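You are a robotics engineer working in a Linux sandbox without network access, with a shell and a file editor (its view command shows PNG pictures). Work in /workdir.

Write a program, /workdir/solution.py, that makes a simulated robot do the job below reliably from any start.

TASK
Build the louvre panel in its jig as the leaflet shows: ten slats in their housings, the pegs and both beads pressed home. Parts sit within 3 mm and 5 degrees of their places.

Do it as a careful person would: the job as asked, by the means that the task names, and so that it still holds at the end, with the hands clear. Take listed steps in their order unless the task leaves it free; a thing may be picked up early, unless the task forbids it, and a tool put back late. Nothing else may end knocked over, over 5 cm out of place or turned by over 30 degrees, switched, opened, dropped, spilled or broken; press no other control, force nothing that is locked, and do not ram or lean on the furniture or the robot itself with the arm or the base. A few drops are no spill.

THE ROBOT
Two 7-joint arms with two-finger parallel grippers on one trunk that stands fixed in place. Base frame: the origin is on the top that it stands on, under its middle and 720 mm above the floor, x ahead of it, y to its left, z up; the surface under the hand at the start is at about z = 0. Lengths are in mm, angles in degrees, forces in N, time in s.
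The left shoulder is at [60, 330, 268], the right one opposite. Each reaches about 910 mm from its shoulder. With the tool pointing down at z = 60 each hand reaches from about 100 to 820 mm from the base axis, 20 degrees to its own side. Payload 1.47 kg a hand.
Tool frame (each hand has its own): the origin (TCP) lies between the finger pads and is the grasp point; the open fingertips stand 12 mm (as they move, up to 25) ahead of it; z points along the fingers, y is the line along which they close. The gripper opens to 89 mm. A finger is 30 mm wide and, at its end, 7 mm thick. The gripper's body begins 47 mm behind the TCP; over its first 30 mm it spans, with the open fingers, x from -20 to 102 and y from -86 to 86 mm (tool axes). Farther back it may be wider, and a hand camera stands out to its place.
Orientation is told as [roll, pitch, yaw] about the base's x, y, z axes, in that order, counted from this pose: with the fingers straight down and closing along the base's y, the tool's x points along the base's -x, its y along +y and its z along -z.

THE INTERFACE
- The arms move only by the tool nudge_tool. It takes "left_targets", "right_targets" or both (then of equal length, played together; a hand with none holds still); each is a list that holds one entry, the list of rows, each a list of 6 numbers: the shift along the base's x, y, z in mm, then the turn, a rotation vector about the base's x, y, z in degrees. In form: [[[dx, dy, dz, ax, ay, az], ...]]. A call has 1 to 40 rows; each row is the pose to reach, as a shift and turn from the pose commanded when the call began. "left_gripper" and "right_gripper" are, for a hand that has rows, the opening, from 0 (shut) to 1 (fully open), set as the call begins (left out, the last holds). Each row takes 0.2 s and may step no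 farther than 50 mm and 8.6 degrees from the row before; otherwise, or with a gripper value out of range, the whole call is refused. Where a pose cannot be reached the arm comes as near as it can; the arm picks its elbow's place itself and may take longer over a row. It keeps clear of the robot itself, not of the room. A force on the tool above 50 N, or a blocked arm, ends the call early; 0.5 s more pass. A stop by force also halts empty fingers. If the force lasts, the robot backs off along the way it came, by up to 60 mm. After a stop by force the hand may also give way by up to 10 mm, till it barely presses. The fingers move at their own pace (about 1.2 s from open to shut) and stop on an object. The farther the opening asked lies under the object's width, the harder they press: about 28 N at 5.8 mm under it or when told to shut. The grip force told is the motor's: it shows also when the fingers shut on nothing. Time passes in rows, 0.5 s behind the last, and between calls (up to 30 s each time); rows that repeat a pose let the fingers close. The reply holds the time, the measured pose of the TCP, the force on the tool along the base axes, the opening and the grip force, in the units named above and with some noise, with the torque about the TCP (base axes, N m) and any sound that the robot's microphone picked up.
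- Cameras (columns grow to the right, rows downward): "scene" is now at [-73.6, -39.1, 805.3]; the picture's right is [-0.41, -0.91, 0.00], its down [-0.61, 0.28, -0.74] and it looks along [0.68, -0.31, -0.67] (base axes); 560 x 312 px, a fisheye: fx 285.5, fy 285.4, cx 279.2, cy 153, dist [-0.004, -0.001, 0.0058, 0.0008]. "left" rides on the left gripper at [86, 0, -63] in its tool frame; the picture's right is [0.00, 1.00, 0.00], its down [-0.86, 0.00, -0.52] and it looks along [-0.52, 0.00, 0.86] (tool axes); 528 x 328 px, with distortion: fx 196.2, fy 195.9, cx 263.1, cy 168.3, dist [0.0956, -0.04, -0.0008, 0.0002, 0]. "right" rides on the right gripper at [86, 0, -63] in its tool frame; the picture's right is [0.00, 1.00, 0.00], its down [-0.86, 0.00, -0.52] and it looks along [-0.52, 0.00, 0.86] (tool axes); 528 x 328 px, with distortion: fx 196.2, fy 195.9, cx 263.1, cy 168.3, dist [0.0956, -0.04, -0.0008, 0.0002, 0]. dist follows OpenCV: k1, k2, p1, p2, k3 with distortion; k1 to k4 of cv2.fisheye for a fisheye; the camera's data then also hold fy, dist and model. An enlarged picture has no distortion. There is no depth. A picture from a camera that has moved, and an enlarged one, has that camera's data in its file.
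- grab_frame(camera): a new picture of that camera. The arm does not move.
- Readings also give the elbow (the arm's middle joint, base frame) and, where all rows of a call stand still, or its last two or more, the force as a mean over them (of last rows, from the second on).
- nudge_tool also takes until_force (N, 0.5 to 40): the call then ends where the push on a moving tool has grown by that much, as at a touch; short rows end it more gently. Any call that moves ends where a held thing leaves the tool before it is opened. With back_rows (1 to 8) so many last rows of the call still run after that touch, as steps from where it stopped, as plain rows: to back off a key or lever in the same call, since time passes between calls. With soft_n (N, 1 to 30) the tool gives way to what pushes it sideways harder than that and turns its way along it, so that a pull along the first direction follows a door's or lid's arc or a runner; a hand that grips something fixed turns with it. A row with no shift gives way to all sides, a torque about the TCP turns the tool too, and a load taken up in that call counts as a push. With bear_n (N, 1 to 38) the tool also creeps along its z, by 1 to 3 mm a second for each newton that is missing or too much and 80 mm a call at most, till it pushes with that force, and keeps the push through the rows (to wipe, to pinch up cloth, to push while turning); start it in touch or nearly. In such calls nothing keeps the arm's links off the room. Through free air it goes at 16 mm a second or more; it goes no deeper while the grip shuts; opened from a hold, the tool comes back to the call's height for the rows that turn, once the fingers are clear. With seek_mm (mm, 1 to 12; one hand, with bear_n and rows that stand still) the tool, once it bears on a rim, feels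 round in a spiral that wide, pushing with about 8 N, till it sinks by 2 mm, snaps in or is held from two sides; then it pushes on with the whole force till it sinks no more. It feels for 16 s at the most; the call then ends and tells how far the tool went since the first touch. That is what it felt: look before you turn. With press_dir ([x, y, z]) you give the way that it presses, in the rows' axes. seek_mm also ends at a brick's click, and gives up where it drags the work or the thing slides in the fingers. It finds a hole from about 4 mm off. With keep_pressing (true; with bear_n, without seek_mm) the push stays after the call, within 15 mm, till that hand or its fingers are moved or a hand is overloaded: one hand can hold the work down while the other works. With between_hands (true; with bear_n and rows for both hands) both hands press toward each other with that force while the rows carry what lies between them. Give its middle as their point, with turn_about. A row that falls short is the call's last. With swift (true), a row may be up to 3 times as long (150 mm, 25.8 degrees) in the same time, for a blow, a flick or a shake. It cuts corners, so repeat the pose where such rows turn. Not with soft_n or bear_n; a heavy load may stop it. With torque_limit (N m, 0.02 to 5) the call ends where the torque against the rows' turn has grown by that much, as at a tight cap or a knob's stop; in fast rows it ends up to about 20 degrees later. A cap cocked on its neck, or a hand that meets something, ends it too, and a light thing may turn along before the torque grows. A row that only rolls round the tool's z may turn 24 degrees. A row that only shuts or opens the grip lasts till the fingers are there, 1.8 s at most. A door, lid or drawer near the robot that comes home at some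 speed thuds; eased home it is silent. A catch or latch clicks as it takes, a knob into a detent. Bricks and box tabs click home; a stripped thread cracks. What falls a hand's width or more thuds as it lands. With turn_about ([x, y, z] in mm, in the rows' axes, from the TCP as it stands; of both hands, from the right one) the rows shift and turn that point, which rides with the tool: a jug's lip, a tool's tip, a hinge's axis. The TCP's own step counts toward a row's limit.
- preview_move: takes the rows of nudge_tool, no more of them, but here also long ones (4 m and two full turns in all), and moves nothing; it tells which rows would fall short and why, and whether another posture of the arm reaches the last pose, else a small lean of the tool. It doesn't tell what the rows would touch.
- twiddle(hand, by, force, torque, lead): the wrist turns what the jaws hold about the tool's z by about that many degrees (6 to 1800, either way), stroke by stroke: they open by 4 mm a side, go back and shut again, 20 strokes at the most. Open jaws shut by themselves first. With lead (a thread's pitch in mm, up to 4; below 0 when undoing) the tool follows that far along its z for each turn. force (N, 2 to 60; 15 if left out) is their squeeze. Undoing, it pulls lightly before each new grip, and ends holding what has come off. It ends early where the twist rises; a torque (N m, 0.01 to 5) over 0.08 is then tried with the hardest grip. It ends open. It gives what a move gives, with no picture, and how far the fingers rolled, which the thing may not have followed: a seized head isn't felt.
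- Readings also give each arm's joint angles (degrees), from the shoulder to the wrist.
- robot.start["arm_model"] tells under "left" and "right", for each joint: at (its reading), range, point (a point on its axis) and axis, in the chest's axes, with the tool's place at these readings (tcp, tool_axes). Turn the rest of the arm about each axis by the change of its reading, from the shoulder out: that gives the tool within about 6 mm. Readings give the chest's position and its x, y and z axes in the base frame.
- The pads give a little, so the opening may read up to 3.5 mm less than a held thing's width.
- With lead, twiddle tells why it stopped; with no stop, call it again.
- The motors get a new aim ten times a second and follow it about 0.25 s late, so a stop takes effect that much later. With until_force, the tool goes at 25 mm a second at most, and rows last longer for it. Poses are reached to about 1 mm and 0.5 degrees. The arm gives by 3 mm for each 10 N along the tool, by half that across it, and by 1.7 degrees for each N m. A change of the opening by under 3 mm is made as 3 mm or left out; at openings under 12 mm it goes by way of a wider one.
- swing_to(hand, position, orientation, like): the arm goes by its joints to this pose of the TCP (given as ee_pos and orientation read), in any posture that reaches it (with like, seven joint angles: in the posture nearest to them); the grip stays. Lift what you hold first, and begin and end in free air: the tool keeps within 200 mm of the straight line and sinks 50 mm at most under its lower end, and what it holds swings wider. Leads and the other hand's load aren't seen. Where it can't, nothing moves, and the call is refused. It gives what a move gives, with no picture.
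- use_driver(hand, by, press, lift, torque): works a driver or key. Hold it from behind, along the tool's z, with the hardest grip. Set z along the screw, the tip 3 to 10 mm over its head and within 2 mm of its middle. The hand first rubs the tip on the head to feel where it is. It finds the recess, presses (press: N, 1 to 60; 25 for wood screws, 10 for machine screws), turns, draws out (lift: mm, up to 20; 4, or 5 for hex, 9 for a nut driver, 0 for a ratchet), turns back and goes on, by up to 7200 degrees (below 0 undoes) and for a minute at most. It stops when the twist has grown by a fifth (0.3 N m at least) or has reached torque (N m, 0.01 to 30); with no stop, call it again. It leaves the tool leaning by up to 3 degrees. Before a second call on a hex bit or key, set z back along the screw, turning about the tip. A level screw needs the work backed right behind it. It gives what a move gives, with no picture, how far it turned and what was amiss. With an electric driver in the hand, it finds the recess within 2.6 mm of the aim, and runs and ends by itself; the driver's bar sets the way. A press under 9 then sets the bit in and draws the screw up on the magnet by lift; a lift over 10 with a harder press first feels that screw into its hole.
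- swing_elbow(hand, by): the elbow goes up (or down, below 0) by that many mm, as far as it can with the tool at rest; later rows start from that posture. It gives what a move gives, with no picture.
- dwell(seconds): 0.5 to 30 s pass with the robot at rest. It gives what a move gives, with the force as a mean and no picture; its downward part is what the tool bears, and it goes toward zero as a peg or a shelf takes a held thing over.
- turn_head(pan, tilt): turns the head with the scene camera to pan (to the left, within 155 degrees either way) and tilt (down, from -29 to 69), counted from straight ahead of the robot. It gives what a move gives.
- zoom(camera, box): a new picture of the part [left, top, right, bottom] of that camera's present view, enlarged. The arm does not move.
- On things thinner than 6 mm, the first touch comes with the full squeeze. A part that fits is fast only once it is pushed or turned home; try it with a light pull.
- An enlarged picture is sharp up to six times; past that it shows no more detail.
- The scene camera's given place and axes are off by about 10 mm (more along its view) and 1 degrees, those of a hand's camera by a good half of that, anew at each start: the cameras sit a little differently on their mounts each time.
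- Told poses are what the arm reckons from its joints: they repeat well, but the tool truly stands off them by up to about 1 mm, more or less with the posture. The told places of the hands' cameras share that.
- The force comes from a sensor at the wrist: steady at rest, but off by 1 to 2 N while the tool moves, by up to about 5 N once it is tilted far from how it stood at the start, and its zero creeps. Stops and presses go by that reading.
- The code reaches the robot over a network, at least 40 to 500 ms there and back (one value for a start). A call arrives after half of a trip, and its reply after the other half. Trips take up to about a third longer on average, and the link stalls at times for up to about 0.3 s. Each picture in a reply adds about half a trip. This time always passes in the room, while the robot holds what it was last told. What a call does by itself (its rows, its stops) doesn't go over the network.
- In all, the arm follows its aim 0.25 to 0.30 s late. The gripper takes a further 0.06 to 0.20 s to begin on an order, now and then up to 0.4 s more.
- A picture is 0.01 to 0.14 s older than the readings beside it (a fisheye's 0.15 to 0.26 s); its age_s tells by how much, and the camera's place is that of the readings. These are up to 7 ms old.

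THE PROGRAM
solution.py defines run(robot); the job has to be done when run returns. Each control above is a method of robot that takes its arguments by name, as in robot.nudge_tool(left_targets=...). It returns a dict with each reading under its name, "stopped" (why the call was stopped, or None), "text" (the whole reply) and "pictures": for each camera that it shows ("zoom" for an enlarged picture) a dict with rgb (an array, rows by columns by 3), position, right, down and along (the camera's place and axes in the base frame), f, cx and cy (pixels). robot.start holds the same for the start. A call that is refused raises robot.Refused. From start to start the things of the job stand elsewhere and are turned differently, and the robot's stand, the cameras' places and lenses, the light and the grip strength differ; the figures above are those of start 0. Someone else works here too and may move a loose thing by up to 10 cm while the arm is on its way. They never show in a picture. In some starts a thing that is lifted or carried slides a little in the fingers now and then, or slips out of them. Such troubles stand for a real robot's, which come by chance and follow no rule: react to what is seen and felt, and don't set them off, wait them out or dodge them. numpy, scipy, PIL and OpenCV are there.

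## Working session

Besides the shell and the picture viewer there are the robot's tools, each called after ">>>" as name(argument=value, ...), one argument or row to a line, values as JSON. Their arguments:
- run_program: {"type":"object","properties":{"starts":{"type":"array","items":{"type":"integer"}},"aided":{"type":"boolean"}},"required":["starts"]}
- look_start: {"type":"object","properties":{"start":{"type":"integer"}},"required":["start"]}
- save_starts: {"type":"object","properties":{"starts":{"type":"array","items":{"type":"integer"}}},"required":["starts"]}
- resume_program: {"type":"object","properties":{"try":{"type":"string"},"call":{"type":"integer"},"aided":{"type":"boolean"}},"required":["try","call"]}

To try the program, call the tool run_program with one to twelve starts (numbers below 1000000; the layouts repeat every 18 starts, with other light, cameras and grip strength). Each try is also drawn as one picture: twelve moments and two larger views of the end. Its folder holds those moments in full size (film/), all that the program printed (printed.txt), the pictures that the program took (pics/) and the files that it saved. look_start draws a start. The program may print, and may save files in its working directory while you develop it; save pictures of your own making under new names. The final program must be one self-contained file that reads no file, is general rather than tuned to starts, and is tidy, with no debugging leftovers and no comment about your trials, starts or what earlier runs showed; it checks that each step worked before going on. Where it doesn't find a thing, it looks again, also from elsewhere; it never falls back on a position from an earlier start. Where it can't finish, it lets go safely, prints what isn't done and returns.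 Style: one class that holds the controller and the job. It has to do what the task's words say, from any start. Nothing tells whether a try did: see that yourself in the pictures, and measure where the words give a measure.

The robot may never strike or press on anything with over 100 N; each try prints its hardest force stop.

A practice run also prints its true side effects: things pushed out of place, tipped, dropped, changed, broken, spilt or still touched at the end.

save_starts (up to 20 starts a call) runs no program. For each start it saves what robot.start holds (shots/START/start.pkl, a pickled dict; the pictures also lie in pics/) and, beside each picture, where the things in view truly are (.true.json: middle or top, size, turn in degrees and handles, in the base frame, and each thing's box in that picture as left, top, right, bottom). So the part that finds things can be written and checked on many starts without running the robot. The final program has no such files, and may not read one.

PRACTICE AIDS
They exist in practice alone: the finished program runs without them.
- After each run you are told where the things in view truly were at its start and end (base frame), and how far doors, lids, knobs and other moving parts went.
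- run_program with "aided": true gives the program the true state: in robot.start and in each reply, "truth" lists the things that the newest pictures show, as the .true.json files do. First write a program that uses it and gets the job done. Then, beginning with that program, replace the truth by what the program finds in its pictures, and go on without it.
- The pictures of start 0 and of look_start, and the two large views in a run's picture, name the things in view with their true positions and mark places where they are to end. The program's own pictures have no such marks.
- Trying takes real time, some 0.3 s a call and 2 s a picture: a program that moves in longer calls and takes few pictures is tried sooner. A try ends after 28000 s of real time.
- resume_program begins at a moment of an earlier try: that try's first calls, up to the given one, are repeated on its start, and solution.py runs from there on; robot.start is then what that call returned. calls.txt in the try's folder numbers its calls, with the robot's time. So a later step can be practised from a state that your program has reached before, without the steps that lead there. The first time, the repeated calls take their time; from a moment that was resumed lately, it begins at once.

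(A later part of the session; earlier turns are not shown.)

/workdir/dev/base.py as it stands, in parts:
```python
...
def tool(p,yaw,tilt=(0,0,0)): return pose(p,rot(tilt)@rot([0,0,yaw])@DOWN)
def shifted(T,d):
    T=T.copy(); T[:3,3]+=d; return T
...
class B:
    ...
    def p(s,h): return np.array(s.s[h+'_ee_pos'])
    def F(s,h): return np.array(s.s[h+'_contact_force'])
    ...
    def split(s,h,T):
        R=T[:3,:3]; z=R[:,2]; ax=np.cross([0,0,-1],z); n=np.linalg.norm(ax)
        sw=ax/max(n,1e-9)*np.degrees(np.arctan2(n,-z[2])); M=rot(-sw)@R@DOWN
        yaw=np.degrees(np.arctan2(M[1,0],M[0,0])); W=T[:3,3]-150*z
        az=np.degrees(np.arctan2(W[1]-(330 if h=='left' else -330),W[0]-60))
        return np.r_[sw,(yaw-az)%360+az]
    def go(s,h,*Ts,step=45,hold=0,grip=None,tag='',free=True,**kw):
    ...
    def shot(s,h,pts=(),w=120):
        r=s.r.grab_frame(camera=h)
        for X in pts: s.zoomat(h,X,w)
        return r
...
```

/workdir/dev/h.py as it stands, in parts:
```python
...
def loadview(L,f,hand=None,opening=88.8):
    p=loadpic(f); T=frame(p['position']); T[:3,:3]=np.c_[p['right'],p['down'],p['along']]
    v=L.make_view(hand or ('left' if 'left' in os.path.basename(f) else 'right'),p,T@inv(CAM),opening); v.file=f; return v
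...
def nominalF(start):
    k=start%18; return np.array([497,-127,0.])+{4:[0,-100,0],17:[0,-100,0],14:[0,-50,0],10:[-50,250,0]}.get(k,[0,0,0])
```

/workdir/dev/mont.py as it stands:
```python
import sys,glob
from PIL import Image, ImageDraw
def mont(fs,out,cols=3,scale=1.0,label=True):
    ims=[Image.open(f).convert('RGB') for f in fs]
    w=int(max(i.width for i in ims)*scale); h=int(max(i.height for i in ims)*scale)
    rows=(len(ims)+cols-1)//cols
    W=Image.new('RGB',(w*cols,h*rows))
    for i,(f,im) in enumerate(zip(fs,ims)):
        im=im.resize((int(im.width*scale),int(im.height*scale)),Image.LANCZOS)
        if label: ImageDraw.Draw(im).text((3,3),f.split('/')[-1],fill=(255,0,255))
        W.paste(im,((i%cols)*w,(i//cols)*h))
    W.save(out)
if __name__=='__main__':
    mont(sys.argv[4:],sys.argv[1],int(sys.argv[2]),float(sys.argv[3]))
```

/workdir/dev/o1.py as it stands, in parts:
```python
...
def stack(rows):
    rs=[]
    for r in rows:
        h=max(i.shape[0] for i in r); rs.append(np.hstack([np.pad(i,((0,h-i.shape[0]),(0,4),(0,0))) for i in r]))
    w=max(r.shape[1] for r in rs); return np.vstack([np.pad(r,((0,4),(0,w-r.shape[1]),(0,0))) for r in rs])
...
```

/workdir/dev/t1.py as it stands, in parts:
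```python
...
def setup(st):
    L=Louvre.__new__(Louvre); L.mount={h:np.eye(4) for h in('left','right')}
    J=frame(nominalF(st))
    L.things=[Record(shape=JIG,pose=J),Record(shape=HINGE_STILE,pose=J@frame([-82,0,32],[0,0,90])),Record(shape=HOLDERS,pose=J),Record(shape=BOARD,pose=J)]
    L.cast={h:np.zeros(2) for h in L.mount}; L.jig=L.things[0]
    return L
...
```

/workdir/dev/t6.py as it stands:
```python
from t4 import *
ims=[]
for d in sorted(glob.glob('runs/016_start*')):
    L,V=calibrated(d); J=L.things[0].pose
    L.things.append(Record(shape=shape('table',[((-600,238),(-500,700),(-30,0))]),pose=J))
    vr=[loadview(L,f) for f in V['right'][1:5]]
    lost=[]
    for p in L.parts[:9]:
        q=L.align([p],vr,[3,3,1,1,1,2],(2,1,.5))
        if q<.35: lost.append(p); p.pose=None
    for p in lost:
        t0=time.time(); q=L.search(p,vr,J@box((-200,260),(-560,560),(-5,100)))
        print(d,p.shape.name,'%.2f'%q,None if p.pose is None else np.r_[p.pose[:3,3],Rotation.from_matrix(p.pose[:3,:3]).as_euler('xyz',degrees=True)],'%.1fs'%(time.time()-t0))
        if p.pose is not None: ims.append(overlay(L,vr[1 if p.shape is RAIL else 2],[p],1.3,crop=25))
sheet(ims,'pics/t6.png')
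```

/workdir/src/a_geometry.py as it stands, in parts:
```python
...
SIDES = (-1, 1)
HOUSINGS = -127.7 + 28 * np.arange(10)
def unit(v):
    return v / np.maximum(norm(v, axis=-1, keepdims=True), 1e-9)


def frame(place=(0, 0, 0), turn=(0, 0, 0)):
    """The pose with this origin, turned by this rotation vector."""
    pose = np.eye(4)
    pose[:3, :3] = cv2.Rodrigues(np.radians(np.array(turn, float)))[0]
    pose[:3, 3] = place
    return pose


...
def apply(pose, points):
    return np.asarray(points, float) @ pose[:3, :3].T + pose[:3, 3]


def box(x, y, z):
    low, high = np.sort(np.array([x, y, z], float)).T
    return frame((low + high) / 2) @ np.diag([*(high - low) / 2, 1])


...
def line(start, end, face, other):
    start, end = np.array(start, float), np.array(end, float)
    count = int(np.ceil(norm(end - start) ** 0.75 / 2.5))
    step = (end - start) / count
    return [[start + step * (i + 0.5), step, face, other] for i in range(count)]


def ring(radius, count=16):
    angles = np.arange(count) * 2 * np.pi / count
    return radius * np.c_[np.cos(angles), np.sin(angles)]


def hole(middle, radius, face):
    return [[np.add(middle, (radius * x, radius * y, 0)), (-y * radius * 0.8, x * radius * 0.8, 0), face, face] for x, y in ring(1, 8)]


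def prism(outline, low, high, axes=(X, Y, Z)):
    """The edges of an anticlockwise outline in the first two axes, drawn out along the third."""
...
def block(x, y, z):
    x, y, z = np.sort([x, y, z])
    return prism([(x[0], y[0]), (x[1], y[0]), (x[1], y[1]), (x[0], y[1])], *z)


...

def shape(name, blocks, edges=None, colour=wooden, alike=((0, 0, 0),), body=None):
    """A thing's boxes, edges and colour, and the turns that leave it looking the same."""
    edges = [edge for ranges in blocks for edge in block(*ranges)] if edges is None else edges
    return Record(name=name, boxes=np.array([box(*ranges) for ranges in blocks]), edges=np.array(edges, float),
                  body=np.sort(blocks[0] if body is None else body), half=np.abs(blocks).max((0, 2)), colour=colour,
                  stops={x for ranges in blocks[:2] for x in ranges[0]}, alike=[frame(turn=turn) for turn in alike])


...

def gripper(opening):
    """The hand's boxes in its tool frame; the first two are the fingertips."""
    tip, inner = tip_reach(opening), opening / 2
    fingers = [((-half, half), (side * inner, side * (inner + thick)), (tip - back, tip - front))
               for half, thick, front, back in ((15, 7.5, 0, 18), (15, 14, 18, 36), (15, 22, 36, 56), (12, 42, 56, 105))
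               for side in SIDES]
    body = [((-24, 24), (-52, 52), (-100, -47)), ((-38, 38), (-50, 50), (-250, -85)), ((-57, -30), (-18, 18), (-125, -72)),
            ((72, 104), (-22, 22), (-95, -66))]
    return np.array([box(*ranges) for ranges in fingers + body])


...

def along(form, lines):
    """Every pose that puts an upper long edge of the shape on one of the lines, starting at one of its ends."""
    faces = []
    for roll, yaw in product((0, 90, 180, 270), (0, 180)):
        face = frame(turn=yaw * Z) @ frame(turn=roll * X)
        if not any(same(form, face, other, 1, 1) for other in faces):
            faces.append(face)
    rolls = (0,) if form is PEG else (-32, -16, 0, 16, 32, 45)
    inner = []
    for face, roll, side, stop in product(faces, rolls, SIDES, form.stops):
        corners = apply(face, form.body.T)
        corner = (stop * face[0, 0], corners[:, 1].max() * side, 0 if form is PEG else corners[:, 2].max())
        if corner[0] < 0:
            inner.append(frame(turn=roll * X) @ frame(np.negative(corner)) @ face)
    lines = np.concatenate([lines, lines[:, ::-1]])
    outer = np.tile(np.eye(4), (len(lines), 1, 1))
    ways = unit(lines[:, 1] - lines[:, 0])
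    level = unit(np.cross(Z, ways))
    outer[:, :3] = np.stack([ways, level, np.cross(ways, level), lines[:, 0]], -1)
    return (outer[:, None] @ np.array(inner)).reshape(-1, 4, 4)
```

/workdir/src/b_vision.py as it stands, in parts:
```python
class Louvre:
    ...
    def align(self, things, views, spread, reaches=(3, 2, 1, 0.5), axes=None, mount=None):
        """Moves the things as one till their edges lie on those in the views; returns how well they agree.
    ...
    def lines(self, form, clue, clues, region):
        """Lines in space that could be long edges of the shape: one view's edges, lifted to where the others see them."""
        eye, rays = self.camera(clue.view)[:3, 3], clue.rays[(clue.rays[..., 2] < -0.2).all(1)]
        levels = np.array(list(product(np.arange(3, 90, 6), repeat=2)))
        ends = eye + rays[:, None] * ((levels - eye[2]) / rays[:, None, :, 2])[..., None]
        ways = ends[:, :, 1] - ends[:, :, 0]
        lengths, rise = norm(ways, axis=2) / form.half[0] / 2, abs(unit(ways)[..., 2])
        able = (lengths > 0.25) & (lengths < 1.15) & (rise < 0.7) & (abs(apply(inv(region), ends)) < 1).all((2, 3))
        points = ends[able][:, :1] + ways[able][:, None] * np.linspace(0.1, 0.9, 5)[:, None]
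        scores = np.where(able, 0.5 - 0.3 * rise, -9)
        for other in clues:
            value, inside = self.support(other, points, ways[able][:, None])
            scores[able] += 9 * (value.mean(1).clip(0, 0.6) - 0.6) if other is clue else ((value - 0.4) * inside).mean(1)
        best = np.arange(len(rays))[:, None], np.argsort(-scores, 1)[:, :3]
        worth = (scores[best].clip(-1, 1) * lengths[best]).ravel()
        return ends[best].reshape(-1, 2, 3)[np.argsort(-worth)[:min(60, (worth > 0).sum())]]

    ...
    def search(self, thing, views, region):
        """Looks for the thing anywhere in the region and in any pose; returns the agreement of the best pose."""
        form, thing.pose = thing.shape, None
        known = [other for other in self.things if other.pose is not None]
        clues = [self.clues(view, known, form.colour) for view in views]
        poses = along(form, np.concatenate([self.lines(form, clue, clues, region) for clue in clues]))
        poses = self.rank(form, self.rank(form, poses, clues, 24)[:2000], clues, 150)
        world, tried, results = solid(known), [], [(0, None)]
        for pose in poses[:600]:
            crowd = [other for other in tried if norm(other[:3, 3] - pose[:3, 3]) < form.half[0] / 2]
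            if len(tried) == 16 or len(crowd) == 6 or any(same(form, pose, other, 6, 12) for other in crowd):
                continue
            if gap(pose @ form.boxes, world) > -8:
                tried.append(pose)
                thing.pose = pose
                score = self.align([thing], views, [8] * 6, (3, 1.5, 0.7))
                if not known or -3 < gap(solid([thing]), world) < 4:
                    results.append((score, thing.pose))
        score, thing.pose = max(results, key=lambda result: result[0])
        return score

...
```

```bash
cd /workdir; python3 - <<'EOF'
s=open('src/a_geometry.py').read()
# remove old helpers, rebuild shape section
a=s.index("def shape(name"); b=s.index("def gripper(opening)")
new='''def shape(name, blocks, edges=None, colour=wooden, alike=(0 * Z,), leads=None):
    """A thing's boxes, edges and colour, the turns that leave it looking the same, and its leads."""
    edges = [edge for ranges in blocks for edge in block(*ranges)] if edges is None else edges
    return Record(name=name, boxes=np.array([box(*ranges) for ranges in blocks]), edges=np.array(edges, float),
                  half=np.abs(blocks).max((0, 2)), colour=colour, alike=[frame(turn=turn) for turn in alike], leads=leads)


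def leads(starts, across, up, faces=(0, 90, 180, 270), yaws=(0, 180), rolls=(-32, -16, 0, 16, 32, 45)):
    """The poses in which an upper long edge of a bar runs along x from the origin."""
    poses = []
    for start, face, yaw, roll, side in product(starts, faces, yaws, rolls, SIDES):
        lying = frame(turn=yaw * Z) @ frame(turn=face * X)
        corners = apply(lying, [(0, -across, up[0]), (0, across, up[1])])
        corner = -start, np.sort(corners[:, 1])[max(side, 0)], corners[:, 2].max()
        poses.append(frame(turn=roll * X) @ frame(np.negative(corner)) @ lying)
    return np.array(poses)


def lapped(name, length, shoulder, width, lap, holes, marks=(), alike=(0 * Z,)):
    """A frame member whose ends are halved; lap is the side, up or down, that is cut away."""
    outline = [(-length, -17), (length, -17), (length, 0), (shoulder, 0), (shoulder, 17), (-shoulder, 17),
               (-shoulder, 0), (-length, 0)]
    edges = prism(outline, -width, width, (X, lap * Z, Y)) + list(marks)
    for side in SIDES:
        edges += hole((side * holes, 0, 0), 4.1, lap * Z) + hole((side * holes, 0, -17 * lap), 4.1, -lap * Z)
    blocks = [((-length, length), (-width, width), (0, -17 * lap)), ((-shoulder, shoulder), (-width, width), (0, 17 * lap))]
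    return shape(name, blocks, edges, wooden, alike, leads((length, shoulder), width, (-17, 17), yaws=(0, 180)[len(alike) - 1:]))


def stile(name, side):
    """A stile with its housings on this side."""
    marks = [edge for end in SIDES for edge in hole((100 * end, 5.2 * side, 17), 2.6, Z)]
    for middle in HOUSINGS:
        near, far = middle + 9.9, middle + 23.2
        marks += line((near, 9 * side, 17), (far, 9 * side, 17), Z, Z)
        for x, wall in ((near, middle - 4.7), (far, middle + 4.7)):
            marks += line((x, 9 * side, 17), (x, 18 * side, 17), Z, Z)
            marks += line((wall - 7, 18 * side, -7), (wall + 11, 18 * side, 11), side * Y, side * Y)
    form = lapped(name, 190, 149.4, 18, 1, 170, marks)
    x, y, z = form.edges[:, 0].T
    mouth = (y == 18 * side) & (z == 17) & (form.edges[:, 1, 0] != 0) & (x > -120) & ((x + 120) % 28 < 17)
    form.edges = form.edges[~mouth]
    return form


def jig(hinge_stile, seat):
    """The packer and the fences, and the same with the hinge stile in them."""
    blocks = [((-63, 63), (-140, 140), (15, 18))]
    for i, j in product(SIDES, SIDES):
        blocks += [((100.6 * i, 112.6 * i), (150 * j, 190 * j), (15, 26.3)), ((66 * i, 100 * i), (190.6 * j, 202.6 * j), (15, 26.3))]
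    bare = shape('jig', blocks)
    loaded = shape('jig', blocks, leads=np.concatenate([leads([140], 63, (15, 18), [0], rolls=[0]) @ frame(turn=90 * Z),
                                                        leads([63], 140, (15, 18), [0], rolls=[0])]))
    edges = hinge_stile.edges @ seat[:3, :3].T
    edges[:, 0] += seat[:3, 3]
    loaded.edges = np.concatenate([bare.edges, edges])
    loaded.boxes = np.concatenate([bare.boxes, seat @ hinge_stile.boxes])
    return bare, loaded


HINGE_STILE, STILE = stile('hinge stile', -1), stile('closing stile', 1)
RAIL = lapped('rail', 100, 63.3, 20, -1, 82, alike=(0 * Z, 180 * Z))
SLAT = shape('slat', [((-72, 72), (-3, 3), (-18, 18))],
             prism([(3, -16.1), (3, 16.1), (0.8, 18), (-0.8, 18), (-3, 16.1), (-3, -16.1), (-0.8, -18), (0.8, -18)],
                   -72, 72, (Y, Z, X)),
             green, (0 * Z, 180 * X, 180 * Y, 180 * Z), leads([72], 3, (-17, 17), (0, 90), [0]))
BEAD = shape('bead', [((-148, 148), (-13, 13), (-1, 9))] + [((x - 2, x + 2), (-2, 2), (-9, -1)) for x in (-100, 100)],
             prism([(13, -1), (13, 6.8), (10.4, 9), (-10.4, 9), (-13, 6.8), (-13, -1)], -148, 148, (Y, Z, X)),
             wooden, (0 * Z, 180 * Z), leads([148], 13, (-1, 8), yaws=[0]))
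PEG = shape('peg', [((-21, 9), (-3.5, 3.5), (-3.5, 3.5)), ((9, 21), (-6, 6), (-6, 6))],
            prism(ring(6.3, 12), 9, 20, (Y, Z, X)) + prism(ring(4, 12), -20.5, 9, (Y, Z, X)),
            brown, [turn * X for turn in range(0, 360, 15)], leads((21, 15, 9), 4, (0, 0), [0], rolls=(-30, 0, 30)))
HINGE_SEAT = frame((-82, 0, 32), 90 * Z)
JIG, LOADED_JIG = jig(HINGE_STILE, HINGE_SEAT)
HOLDERS = shape('holders', [((127, 153), (-456, -316), (15, 47.5))] +
                [((x - 10, x + 10), (-306, -220), (15, 25)) for x in (-75, 125)] +
                [((x - 7, x + 7), (228, 450), (15, 26.5)) for x in (-110, -10, 60, 160)])
BOARD = shape('board', [((-141, 192), (-460, 458), (0, 15))])


'''
s=s[:a]+new+s[b:]
a=s.index("def along(form, lines):")
s=s[:a]+'''def along(lines):
    """Poses at either end of each line, with x along it and y level."""
    lines = np.concatenate([lines, lines[:, ::-1]])
    ways = unit(lines[:, 1] - lines[:, 0])
    level = unit(np.cross(Z, ways))
    poses = np.tile(np.eye(4), (len(lines), 1, 1))
    poses[:, :3] = np.stack([ways, level, np.cross(ways, level), lines[:, 0]], -1)
    return poses
'''
open('src/a_geometry.py','w').write(s)
s=open('src/b_vision.py').read()
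s=s.replace("""        poses = along(form, np.concatenate([self.lines(form, clue, clues, region) for clue in clues]))
""","""        poses = along(np.concatenate([self.lines(form, clue, clues, region) for clue in clues]))
        poses = (poses[:, None] @ form.leads).reshape(-1, 4, 4)
""").replace("norm(ways, axis=2) / form.half[0] / 2","norm(ways, axis=2) / form.half.max() / 2").replace("< form.half[0] / 2]","< form.half.max() / 2]")
open('src/b_vision.py','w').write(s)
EOF
cat > dev/t8.py <<'EOF'
from t4 import *
for d in sorted(glob.glob('runs/016_start*'))+sorted(glob.glob('runs/015_start*')):
  st=int(d.split('start')[1]); out=[]
  for h,k in(('right',3),('right',4),('left',3)):
    L=setup(st); j=Record(shape=LOADED_JIG,pose=None); L.things=[j]
    vs=[loadview(L,f) for f in sorted(glob.glob(d+'/pics/*_%s.png'%h))[k:k+1]]
    t0=time.time(); q=L.search(j,vs,box((250,750),(-700,700),(14,22)))
    q2=L.align(L.things,vs,[10,10,10,1,1,3],(6,4,2,1,.5)) if q else 0
    out.append('%.2f %.2f %s'%(q,q2,q and (six(j.pose)-np.r_[nominalF(st),0,0,0]).round().astype(int)))
  print(st,*out,'%.1fs'%(time.time()-t0))
EOF
python3 dev/t8.py; python3 dev/t6.py
```

```text
0 0.64 0.63 [ 4 -5  5  0  0  0] 0.63 0.63 [ 4 -5  7  0  0  0] 0.62 0.62 [2 1 2 0 0 0] 0.4s
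10 0.70 0.70 [ -7 -11   3   0   0   0] 0.74 0.74 [ -7 -10   4   0   0   0] 0.70 0.70 [ 1 -4  0  0  0  0] 0.5s
11 0.58 0.58 [-4  3  2  0  0  0] 0.58 0.58 [-6  4  1  0  0  0] 0.35 0.34 [ 0  7 10 -1 -3  0] 0.5s
16 0.54 0.66 [  0   0 -15   0   0   0] 0.66 0.66 [  1  -1 -13   0   0   0] 0.66 0.66 [-5  1  7  1  0  0] 0.5s
17 0.57 0.57 [12 -1 -2  0 -1  0] 0.60 0.60 [12 -1 -1  0 -1  0] 0.64 0.64 [ -3 -11   5  -1   0  -1] 0.5s
19 0.65 0.65 [2 4 5 0 0 0] 0.65 0.65 [2 5 5 0 0 0] 0.62 0.62 [ 2 -5  4 -1  0  0] 0.5s
24 0.61 0.62 [-1  6  5  0 -1  0] 0.62 0.62 [ 0  6  4  1 -1  0] 0.63 0.63 [-4  2 -5  0 -1  0] 0.5s
25 0.66 0.66 [-2 -2 -2  0  0  0] 0.61 0.61 [ 0 -1 -1  0  0  0] 0.62 0.62 [ 8 -2 14  0 -1  0] 0.5s
30 0.66 0.66 [-1  2 -4  0 -1  0] 0.69 0.69 [ 0  2 -5  0  0  0] 0.62 0.62 [-7  0  1  0  0  0] 0.6s
5 0.59 0.59 [ 0  3 -1  1  0  0] 0.57 0.57 [ 1  3 -3  1  0  0] 0.54 0.59 [ -2   2 -13   0   0   1] 0.5s
1 0.60 0.59 [ 5  0 -4  0  0  0] 0.61 0.61 [ 4  0 -4  0  0  0] 0.60 0.60 [-1 -6  7  0  0  0] 0.6s
12 0.64 0.64 [-3  5  5  0  0 -1] 0.65 0.65 [-6  5  4  0  0 -1] 0.68 0.68 [ 4  9 -4  0  0  0] 0.6s
13 0.60 0.60 [ 2 -5  2 -1  0  0] 0.61 0.61 [ 1 -5  4 -1  0  0] 0.66 0.66 [ 1 -5  2 -1  0  0] 0.5s
14 0.64 0.64 [-11   1   6   0   0   0] 0.65 0.65 [-12   1   5   0   0   0] 0.63 0.63 [ 8  6 10  0  0  0] 0.5s
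15 0.55 0.55 [ 5 -5 -3  0 -1  1] 0.36 0.38 [ 223  -42   -2   18  -12 -177] 0.60 0.60 [-2 -1 -5  0  0  0] 0.5s
2 0.64 0.64 [ 8  5  0  0 -1  0] 0.68 0.68 [8 5 2 0 0 0] 0.65 0.65 [ 6 -7  5  0  0  0] 0.5s
3 0.62 0.62 [-6  2  1 -1 -1  0] 0.64 0.64 [-4  3  4  0 -1  0] 0.60 0.60 [-3 -5  2  0  0  0] 0.5s
4 0.65 0.65 [ 1  0 -2  0  0  0] 0.70 0.69 [ 1  1 -2  0  0  0] 0.45 0.45 [-236 -140    8    4   -3   -2] 0.4s
6 0.65 0.65 [0 3 5 1 0 0] 0.66 0.66 [0 3 3 1 0 0] 0.63 0.63 [-2  3  3  0  0  0] 0.5s
7 0.64 0.64 [ 6  0  0  0 -1  0] 0.65 0.65 [ 7  1 -1  1  0  0] 0.63 0.63 [ 6  0 -9  0  0  0] 0.5s
8 0.53 0.53 [ 2  0  0 -1  0  0] 0.49 0.48 [1 0 1 0 0 0] 0.65 0.65 [  5 -10  -4   0  -1   0] 0.5s
9 0.58 0.58 [ 3 -2 -2  0 -1  1] 0.58 0.58 [ 5 -2 -1  0 -1  1] 0.62 0.62 [-3 -1 -9  0  0  0] 0.5s
runs/016_start0 closing stile 0.76 [719.57 -91.93  18.49  89.04  -0.06  87.12] 4.7s
runs/016_start0 rail 0.79 [ 454.69 -499.27   31.39   -0.27    0.02   -0.92] 2.9s
runs/016_start10 rail 0.78 [ 458.03 -361.38   22.83  -27.44   -0.05  175.64] 3.4s
runs/016_start11 rail 0.72 [ 453.8  -615.24   23.09  -25.11   -0.09 -174.87] 3.3s
runs/016_start16 rail 0.77 [ 418.25 -634.24   19.46  -87.97    0.33  171.86] 3.0s
runs/016_start17 rail 0.71 [ 458.5  -675.18   32.      2.76    0.16  158.15] 3.1s
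runs/016_start19 rail 0.74 [ 442.26 -577.29   31.43    0.15    0.09   18.48] 3.2s
runs/016_start24 rail 0.78 [ 388.36 -554.44   30.94    0.2     0.03   -6.89] 3.3s
runs/016_start25 rail 0.68 [ 395.21 -560.61   31.91    0.89   -0.09    4.49] 3.0s
runs/016_start30 closing stile 0.76 [ 680.07 -103.04   31.94    0.79    0.11  -81.45] 4.5s
runs/016_start5 rail 0.76 [ 488.83 -603.6    26.69  -18.55    4.87 -166.25] 3.0s
```

```bash
cd /workdir; cat dev/base.py > solution.py; cat >> solution.py <<'EOF'
def run(robot):
    import sys; sys.stdout=open('log.txt','w',buffering=1)
    b=B(robot)
    C=np.array([520,0,140.])
    def T(h,dx,back,yaw=180,lean=45):
        s=1 if h=='left' else -1
        t=tool(C+[dx,0,0],yaw,[-lean*s,0,0]); return shifted(t,-t[:3,2]*back)
    b.go('left',T('left',0,120),grip=36); b.go('right',T('right',0,120),grip=50)
    b.go('left',T('left',0,15),tag='L')
    for dx in (-80,-60,-45,-36,45):
        b.go('right',T('right',dx,90)); 
        g=T('right',dx,15); A=b.aim['right']
        print(robot.preview_move(right_targets=[[[float(v) for v in np.r_[g[:3,3]-A[:3,3],0,0,0]]]])['text'][:300])
        b.go('right',g,step=10,tag='dx %d want %s'%(dx,g[:3,3])); print('   leftF',b.F('left'),b.p('left'))
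        if dx==-45: b.shot('right'); b.shot('left'); robot.grab_frame(camera='scene')
        b.go('right',T('right',dx,90))
    # peg style: left holds across, right comes along left's x
    b.go('right',T('right',0,130),grip=26)
    L=T('left',0,20,yaw=90); b.go('left',L,grip=8,tag='L peg')
    for gap in (30,15,8,3):
        g=T('right',0,15+25+gap); b.go('right',g,step=10,tag='gap %d want %s'%(gap,g[:3,3])); print('   leftF',b.F('left'),b.p('left'))
    b.shot('right'); b.shot('left'); robot.grab_frame(camera='scene')
    b.go('right',T('right',0,130))
EOF
```

```text
(no output)
```

>>> run_program(
  starts=[1],
)

```text
start 1: the program ran to its end; ended at 50 s after 38 calls; force stops 0; side effects: none; picture: runs/019_start1/film.png
truly, at the start (base frame, mm): closing stile middle [660.0, -127.0, 32.0], turned 90.0 degrees; louvre rail middle [442.0, -576.0, 32.0], turned 109.0 degrees; louvre rail middle [467.0, -480.0, 32.0], turned 90.0 degrees; louvre slat middle [607.0, 118.0, 33.0], turned 90.0 degrees; louvre slat middle [607.0, 165.0, 33.0], turned 90.0 degrees; louvre slat middle [607.0, 212.0, 33.0], turned 90.0 degrees; louvre slat middle [607.0, 259.0, 33.0], turned 90.0 degrees; louvre slat middle [607.0, 306.0, 33.0], turned 90.0 degrees; louvre slat middle [437.0, 118.0, 33.0], turned 90.0 degrees; louvre slat middle [437.0, 165.0, 33.0], turned 90.0 degrees; louvre slat middle [437.0, 212.0, 33.0], turned 90.0 degrees; louvre slat middle [437.0, 259.0, 33.0], turned 90.0 degrees; louvre slat middle [437.0, 306.0, 33.0], turned 90.0 degrees; cover bead middle [522.0, -417.0, 26.0], turned -180.0 degrees; oak peg middle [637.0, -567.0, 39.0], turned 90.0 degrees; oak peg middle [637.0, -531.0, 39.0], turned 90.0 degrees
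truly, at the end (base frame, mm): closing stile middle [660.0, -127.0, 32.0], turned 90.0 degrees; louvre rail middle [442.0, -576.0, 32.0], turned 109.0 degrees; louvre rail middle [467.0, -480.0, 32.0], turned 90.0 degrees; louvre slat middle [607.0, 118.0, 33.0], turned 90.0 degrees; louvre slat middle [607.0, 165.0, 33.0], turned 90.0 degrees; louvre slat middle [607.0, 212.0, 33.0], turned 90.0 degrees; louvre slat middle [607.0, 259.0, 33.0], turned 90.0 degrees; louvre slat middle [607.0, 306.0, 33.0], turned 90.0 degrees; louvre slat middle [437.0, 118.0, 33.0], turned 90.0 degrees; louvre slat middle [437.0, 165.0, 33.0], turned 90.0 degrees; louvre slat middle [437.0, 212.0, 33.0], turned 90.0 degrees; louvre slat middle [437.0, 259.0, 33.0], turned 90.0 degrees; louvre slat middle [437.0, 306.0, 33.0], turned 90.0 degrees; cover bead middle [522.0, -417.0, 26.0], turned -180.0 degrees; cover bead middle [522.0, -363.0, 26.0], turned -180.0 degrees; louvre jig board middle [522.0, -127.0, 25.0], turned 90.0 degrees
```

```bash
cd /workdir; cut -c1-330 runs/019_start1/log.txt; python3 dev/mont.py pics/m4.png 3 1.0 $(ls runs/019_start1/pics/*.png | grep -v /000)
```

```text
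 l [520.1, 84.4, 225.2] [44.8, 0.1, -180.0] F [-2.0, 0.5, 0.3] T [0.0, -0.25, 0.21] w 35.9 0.1 J [41, 5, -28, 121, 57, 59, -21]  
 r [519.6, -84.3, 224.6] [-45.0, 0.2, -179.9] F [-0.1, 0.1, 0.0] T [-0.01, 0.0, -0.01] w 50.0 0.0 J [41, 5, -28, 121, 57, 59, -21]  
L l [520.1, 10.4, 150.8] [44.8, 0.2, 179.9] F [-1.6, 0.3, 0.5] T [0.03, -0.21, 0.18] w 35.9 0.0 J [46, 17, -26, 119, 71, 51, -28]  
 r [439.8, -63.9, 203.8] [-45.0, 0.3, -179.9] F [0.1, -0.1, -0.1] T [0.02, 0.01, 0.02] w 50.0 0.1 J [44, -7, -24, 138, 58, 47, -21]  
every row is in reach
dx -80 want [440.   -10.61 150.61] r [439.8, -10.4, 150.8] [-45.0, 0.2, -179.8] F [0.0, 0.2, -0.3] T [0.0, -0.01, 0.0] w 50.0 0.1 J [48, 4, -19, 135, 72, 42, -29]  
   leftF [-2.   0.1  0.5] [519.5  10.6 150.5]
 r [439.7, -64.1, 204.0] [-45.0, 0.0, 179.8] F [-0.1, 0.2, -0.2] T [0.02, -0.02, -0.02] w 50.0 0.1 J [43, -7, -23, 138, 58, 47, -20]  
 r [460.3, -64.1, 203.6] [-44.9, -0.1, 179.9] F [-0.1, -0.3, 0.2] T [-0.01, -0.02, -0.01] w 50.0 0.1 J [42, -3, -23, 134, 59, 50, -21]  
every row is in reach
dx -60 want [460.   -10.61 150.61] r [459.9, -10.8, 150.1] [-44.9, -0.1, 179.9] F [0.0, -0.2, 0.0] T [0.02, -0.01, 0.0] w 50.0 0.1 J [46, 7, -19, 131, 71, 44, -28]  
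   leftF [-1.9  0.4  0.2] [519.5  10.4 150.4]
 r [460.1, -64.0, 204.1] [-45.0, -0.1, 179.8] F [-0.2, 0.0, -0.4] T [0.04, -0.02, -0.02] w 50.0 0.1 J [42, -3, -22, 134, 59, 50, -21]  
 r [475.6, -64.2, 203.4] [-44.9, -0.1, 179.9] F [-0.1, 0.2, 0.5] T [-0.07, -0.01, -0.01] w 50.0 0.1 J [41, 0, -23, 131, 59, 51, -22]  
every row is in reach
dx -45 want [475.   -10.61 150.61] r [475.1, -10.9, 150.5] [-44.9, -0.1, 179.9] F [-0.2, -0.2, -0.1] T [0.03, -0.03, -0.02] w 50.0 0.0 J [50, 10, -25, 128, 72, 46, -28]  
   leftF [-2.   0.2  0.5] [519.5  10.5 150.4]
 r [474.5, -63.6, 203.7] [-45.0, -0.1, 179.8] F [0.0, 0.3, 0.2] T [-0.06, 0.0, 0.0] w 50.0 0.1 J [47, 0, -28, 131, 59, 51, -22]  
 r [484.1, -63.6, 203.4] [-44.9, -0.1, 179.9] F [-0.3, 0.1, 0.1] T [-0.02, -0.03, -0.03] w 50.0 0.1 J [46, 2, -29, 129, 60, 52, -22]  
every row is in reach
dx -36 want [484.   -10.61 150.61] r [483.5, -10.3, 150.7] [-44.9, -0.1, 179.9] F [0.0, 0.2, 0.2] T [-0.05, 0.0, 0.01] w 50.0 0.0 J [48, 11, -24, 126, 71, 47, -28]  
   leftF [-1.9  0.1  0.4] [519.4  10.5 150.3]
 r [483.4, -64.2, 203.1] [-44.9, 0.0, 179.8] F [-0.3, 0.3, 0.0] T [-0.04, -0.03, -0.03] w 50.0 0.1 J [45, 1, -28, 129, 60, 52, -22]  
 r [565.6, -64.2, 203.1] [-44.9, -0.2, 180.0] F [0.0, 0.5, 0.2] T [-0.08, -0.01, -0.01] w 50.0 0.0 J [42, 18, -32, 111, 63, 63, -23]  
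every row is in reach
dx 45 want [565.   -10.61 150.61] r [565.0, -10.5, 150.5] [-45.0, -0.1, 179.9] F [0.0, -0.3, -0.1] T [0.03, 0.0, 0.0] w 50.0 0.0 J [44, 25, -27, 109, 71, 56, -26]  
   leftF [-2.   0.4  0.7] [519.4  10.5 150.3]
 r [564.7, -63.8, 203.6] [-45.0, -0.1, 179.8] F [-0.1, -0.1, 0.0] T [0.01, -0.01, -0.01] w 50.0 0.0 J [41, 17, -30, 111, 63, 62, -23]  
 r [520.3, -91.7, 232.2] [-45.1, 0.1, -179.9] F [-0.1, 0.3, -0.4] T [0.02, -0.01, -0.02] w 25.9 0.1 J [42, 4, -31, 121, 56, 60, -21]  
L peg l [520.0, 14.3, 153.9] [0.0, 44.8, 89.9] F [-1.7, 0.6, 0.4] T [0.01, -0.21, 0.19] w 8.1 0.1 J [40, 16, -19, 119, 69, 50, -117]  
gap 30 want [520.  -49.5 189.5] r [520.0, -49.4, 189.6] [-45.0, 0.1, -179.8] F [-0.1, 0.0, -0.3] T [0.03, -0.02, -0.01] w 25.9 0.0 J [44, 11, -28, 121, 64, 55, -24]  
   leftF [-1.6  0.5  0.5] [520.   14.2 153.9]
gap 15 want [520.   -38.89 178.89] r [520.5, -39.2, 178.7] [-45.0, 0.1, -179.9] F [-0.2, -0.3, -0.2] T [0.04, -0.03, -0.01] w 25.9 0.0 J [44, 12, -27, 120, 66, 54, -25]  
   leftF [-1.9  0.6  0.5] [520.   14.1 153.9]
gap 8 want [520.   -33.94 173.94] r [519.6, -34.4, 173.7] [-45.0, 0.1, -179.8] F [-0.4, 0.0, 0.2] T [-0.02, -0.03, -0.03] w 25.9 0.0 J [44, 13, -26, 120, 66, 53, -26]  
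   leftF [-1.6  0.5  0.6] [520.   14.1 153.9]
gap 3 want [520.   -30.41 170.41] r [520.1, -30.1, 170.7] [-45.0, 0.1, -179.8] F [-0.1, 0.1, 0.1] T [-0.03, -0.01, 0.0] w 25.9 0.1 J [44, 14, -26, 120, 67, 53, -26]  
   leftF [-1.8  0.5  0.3] [520.   14.1 153.9]
 r [519.6, -91.7, 232.0] [-45.1, 0.1, -179.9] F [-0.4, 0.2, 0.0] T [-0.03, -0.04, -0.03] w 25.9 0.1 J [41, 4, -30, 121, 56, 60, -21]  
```

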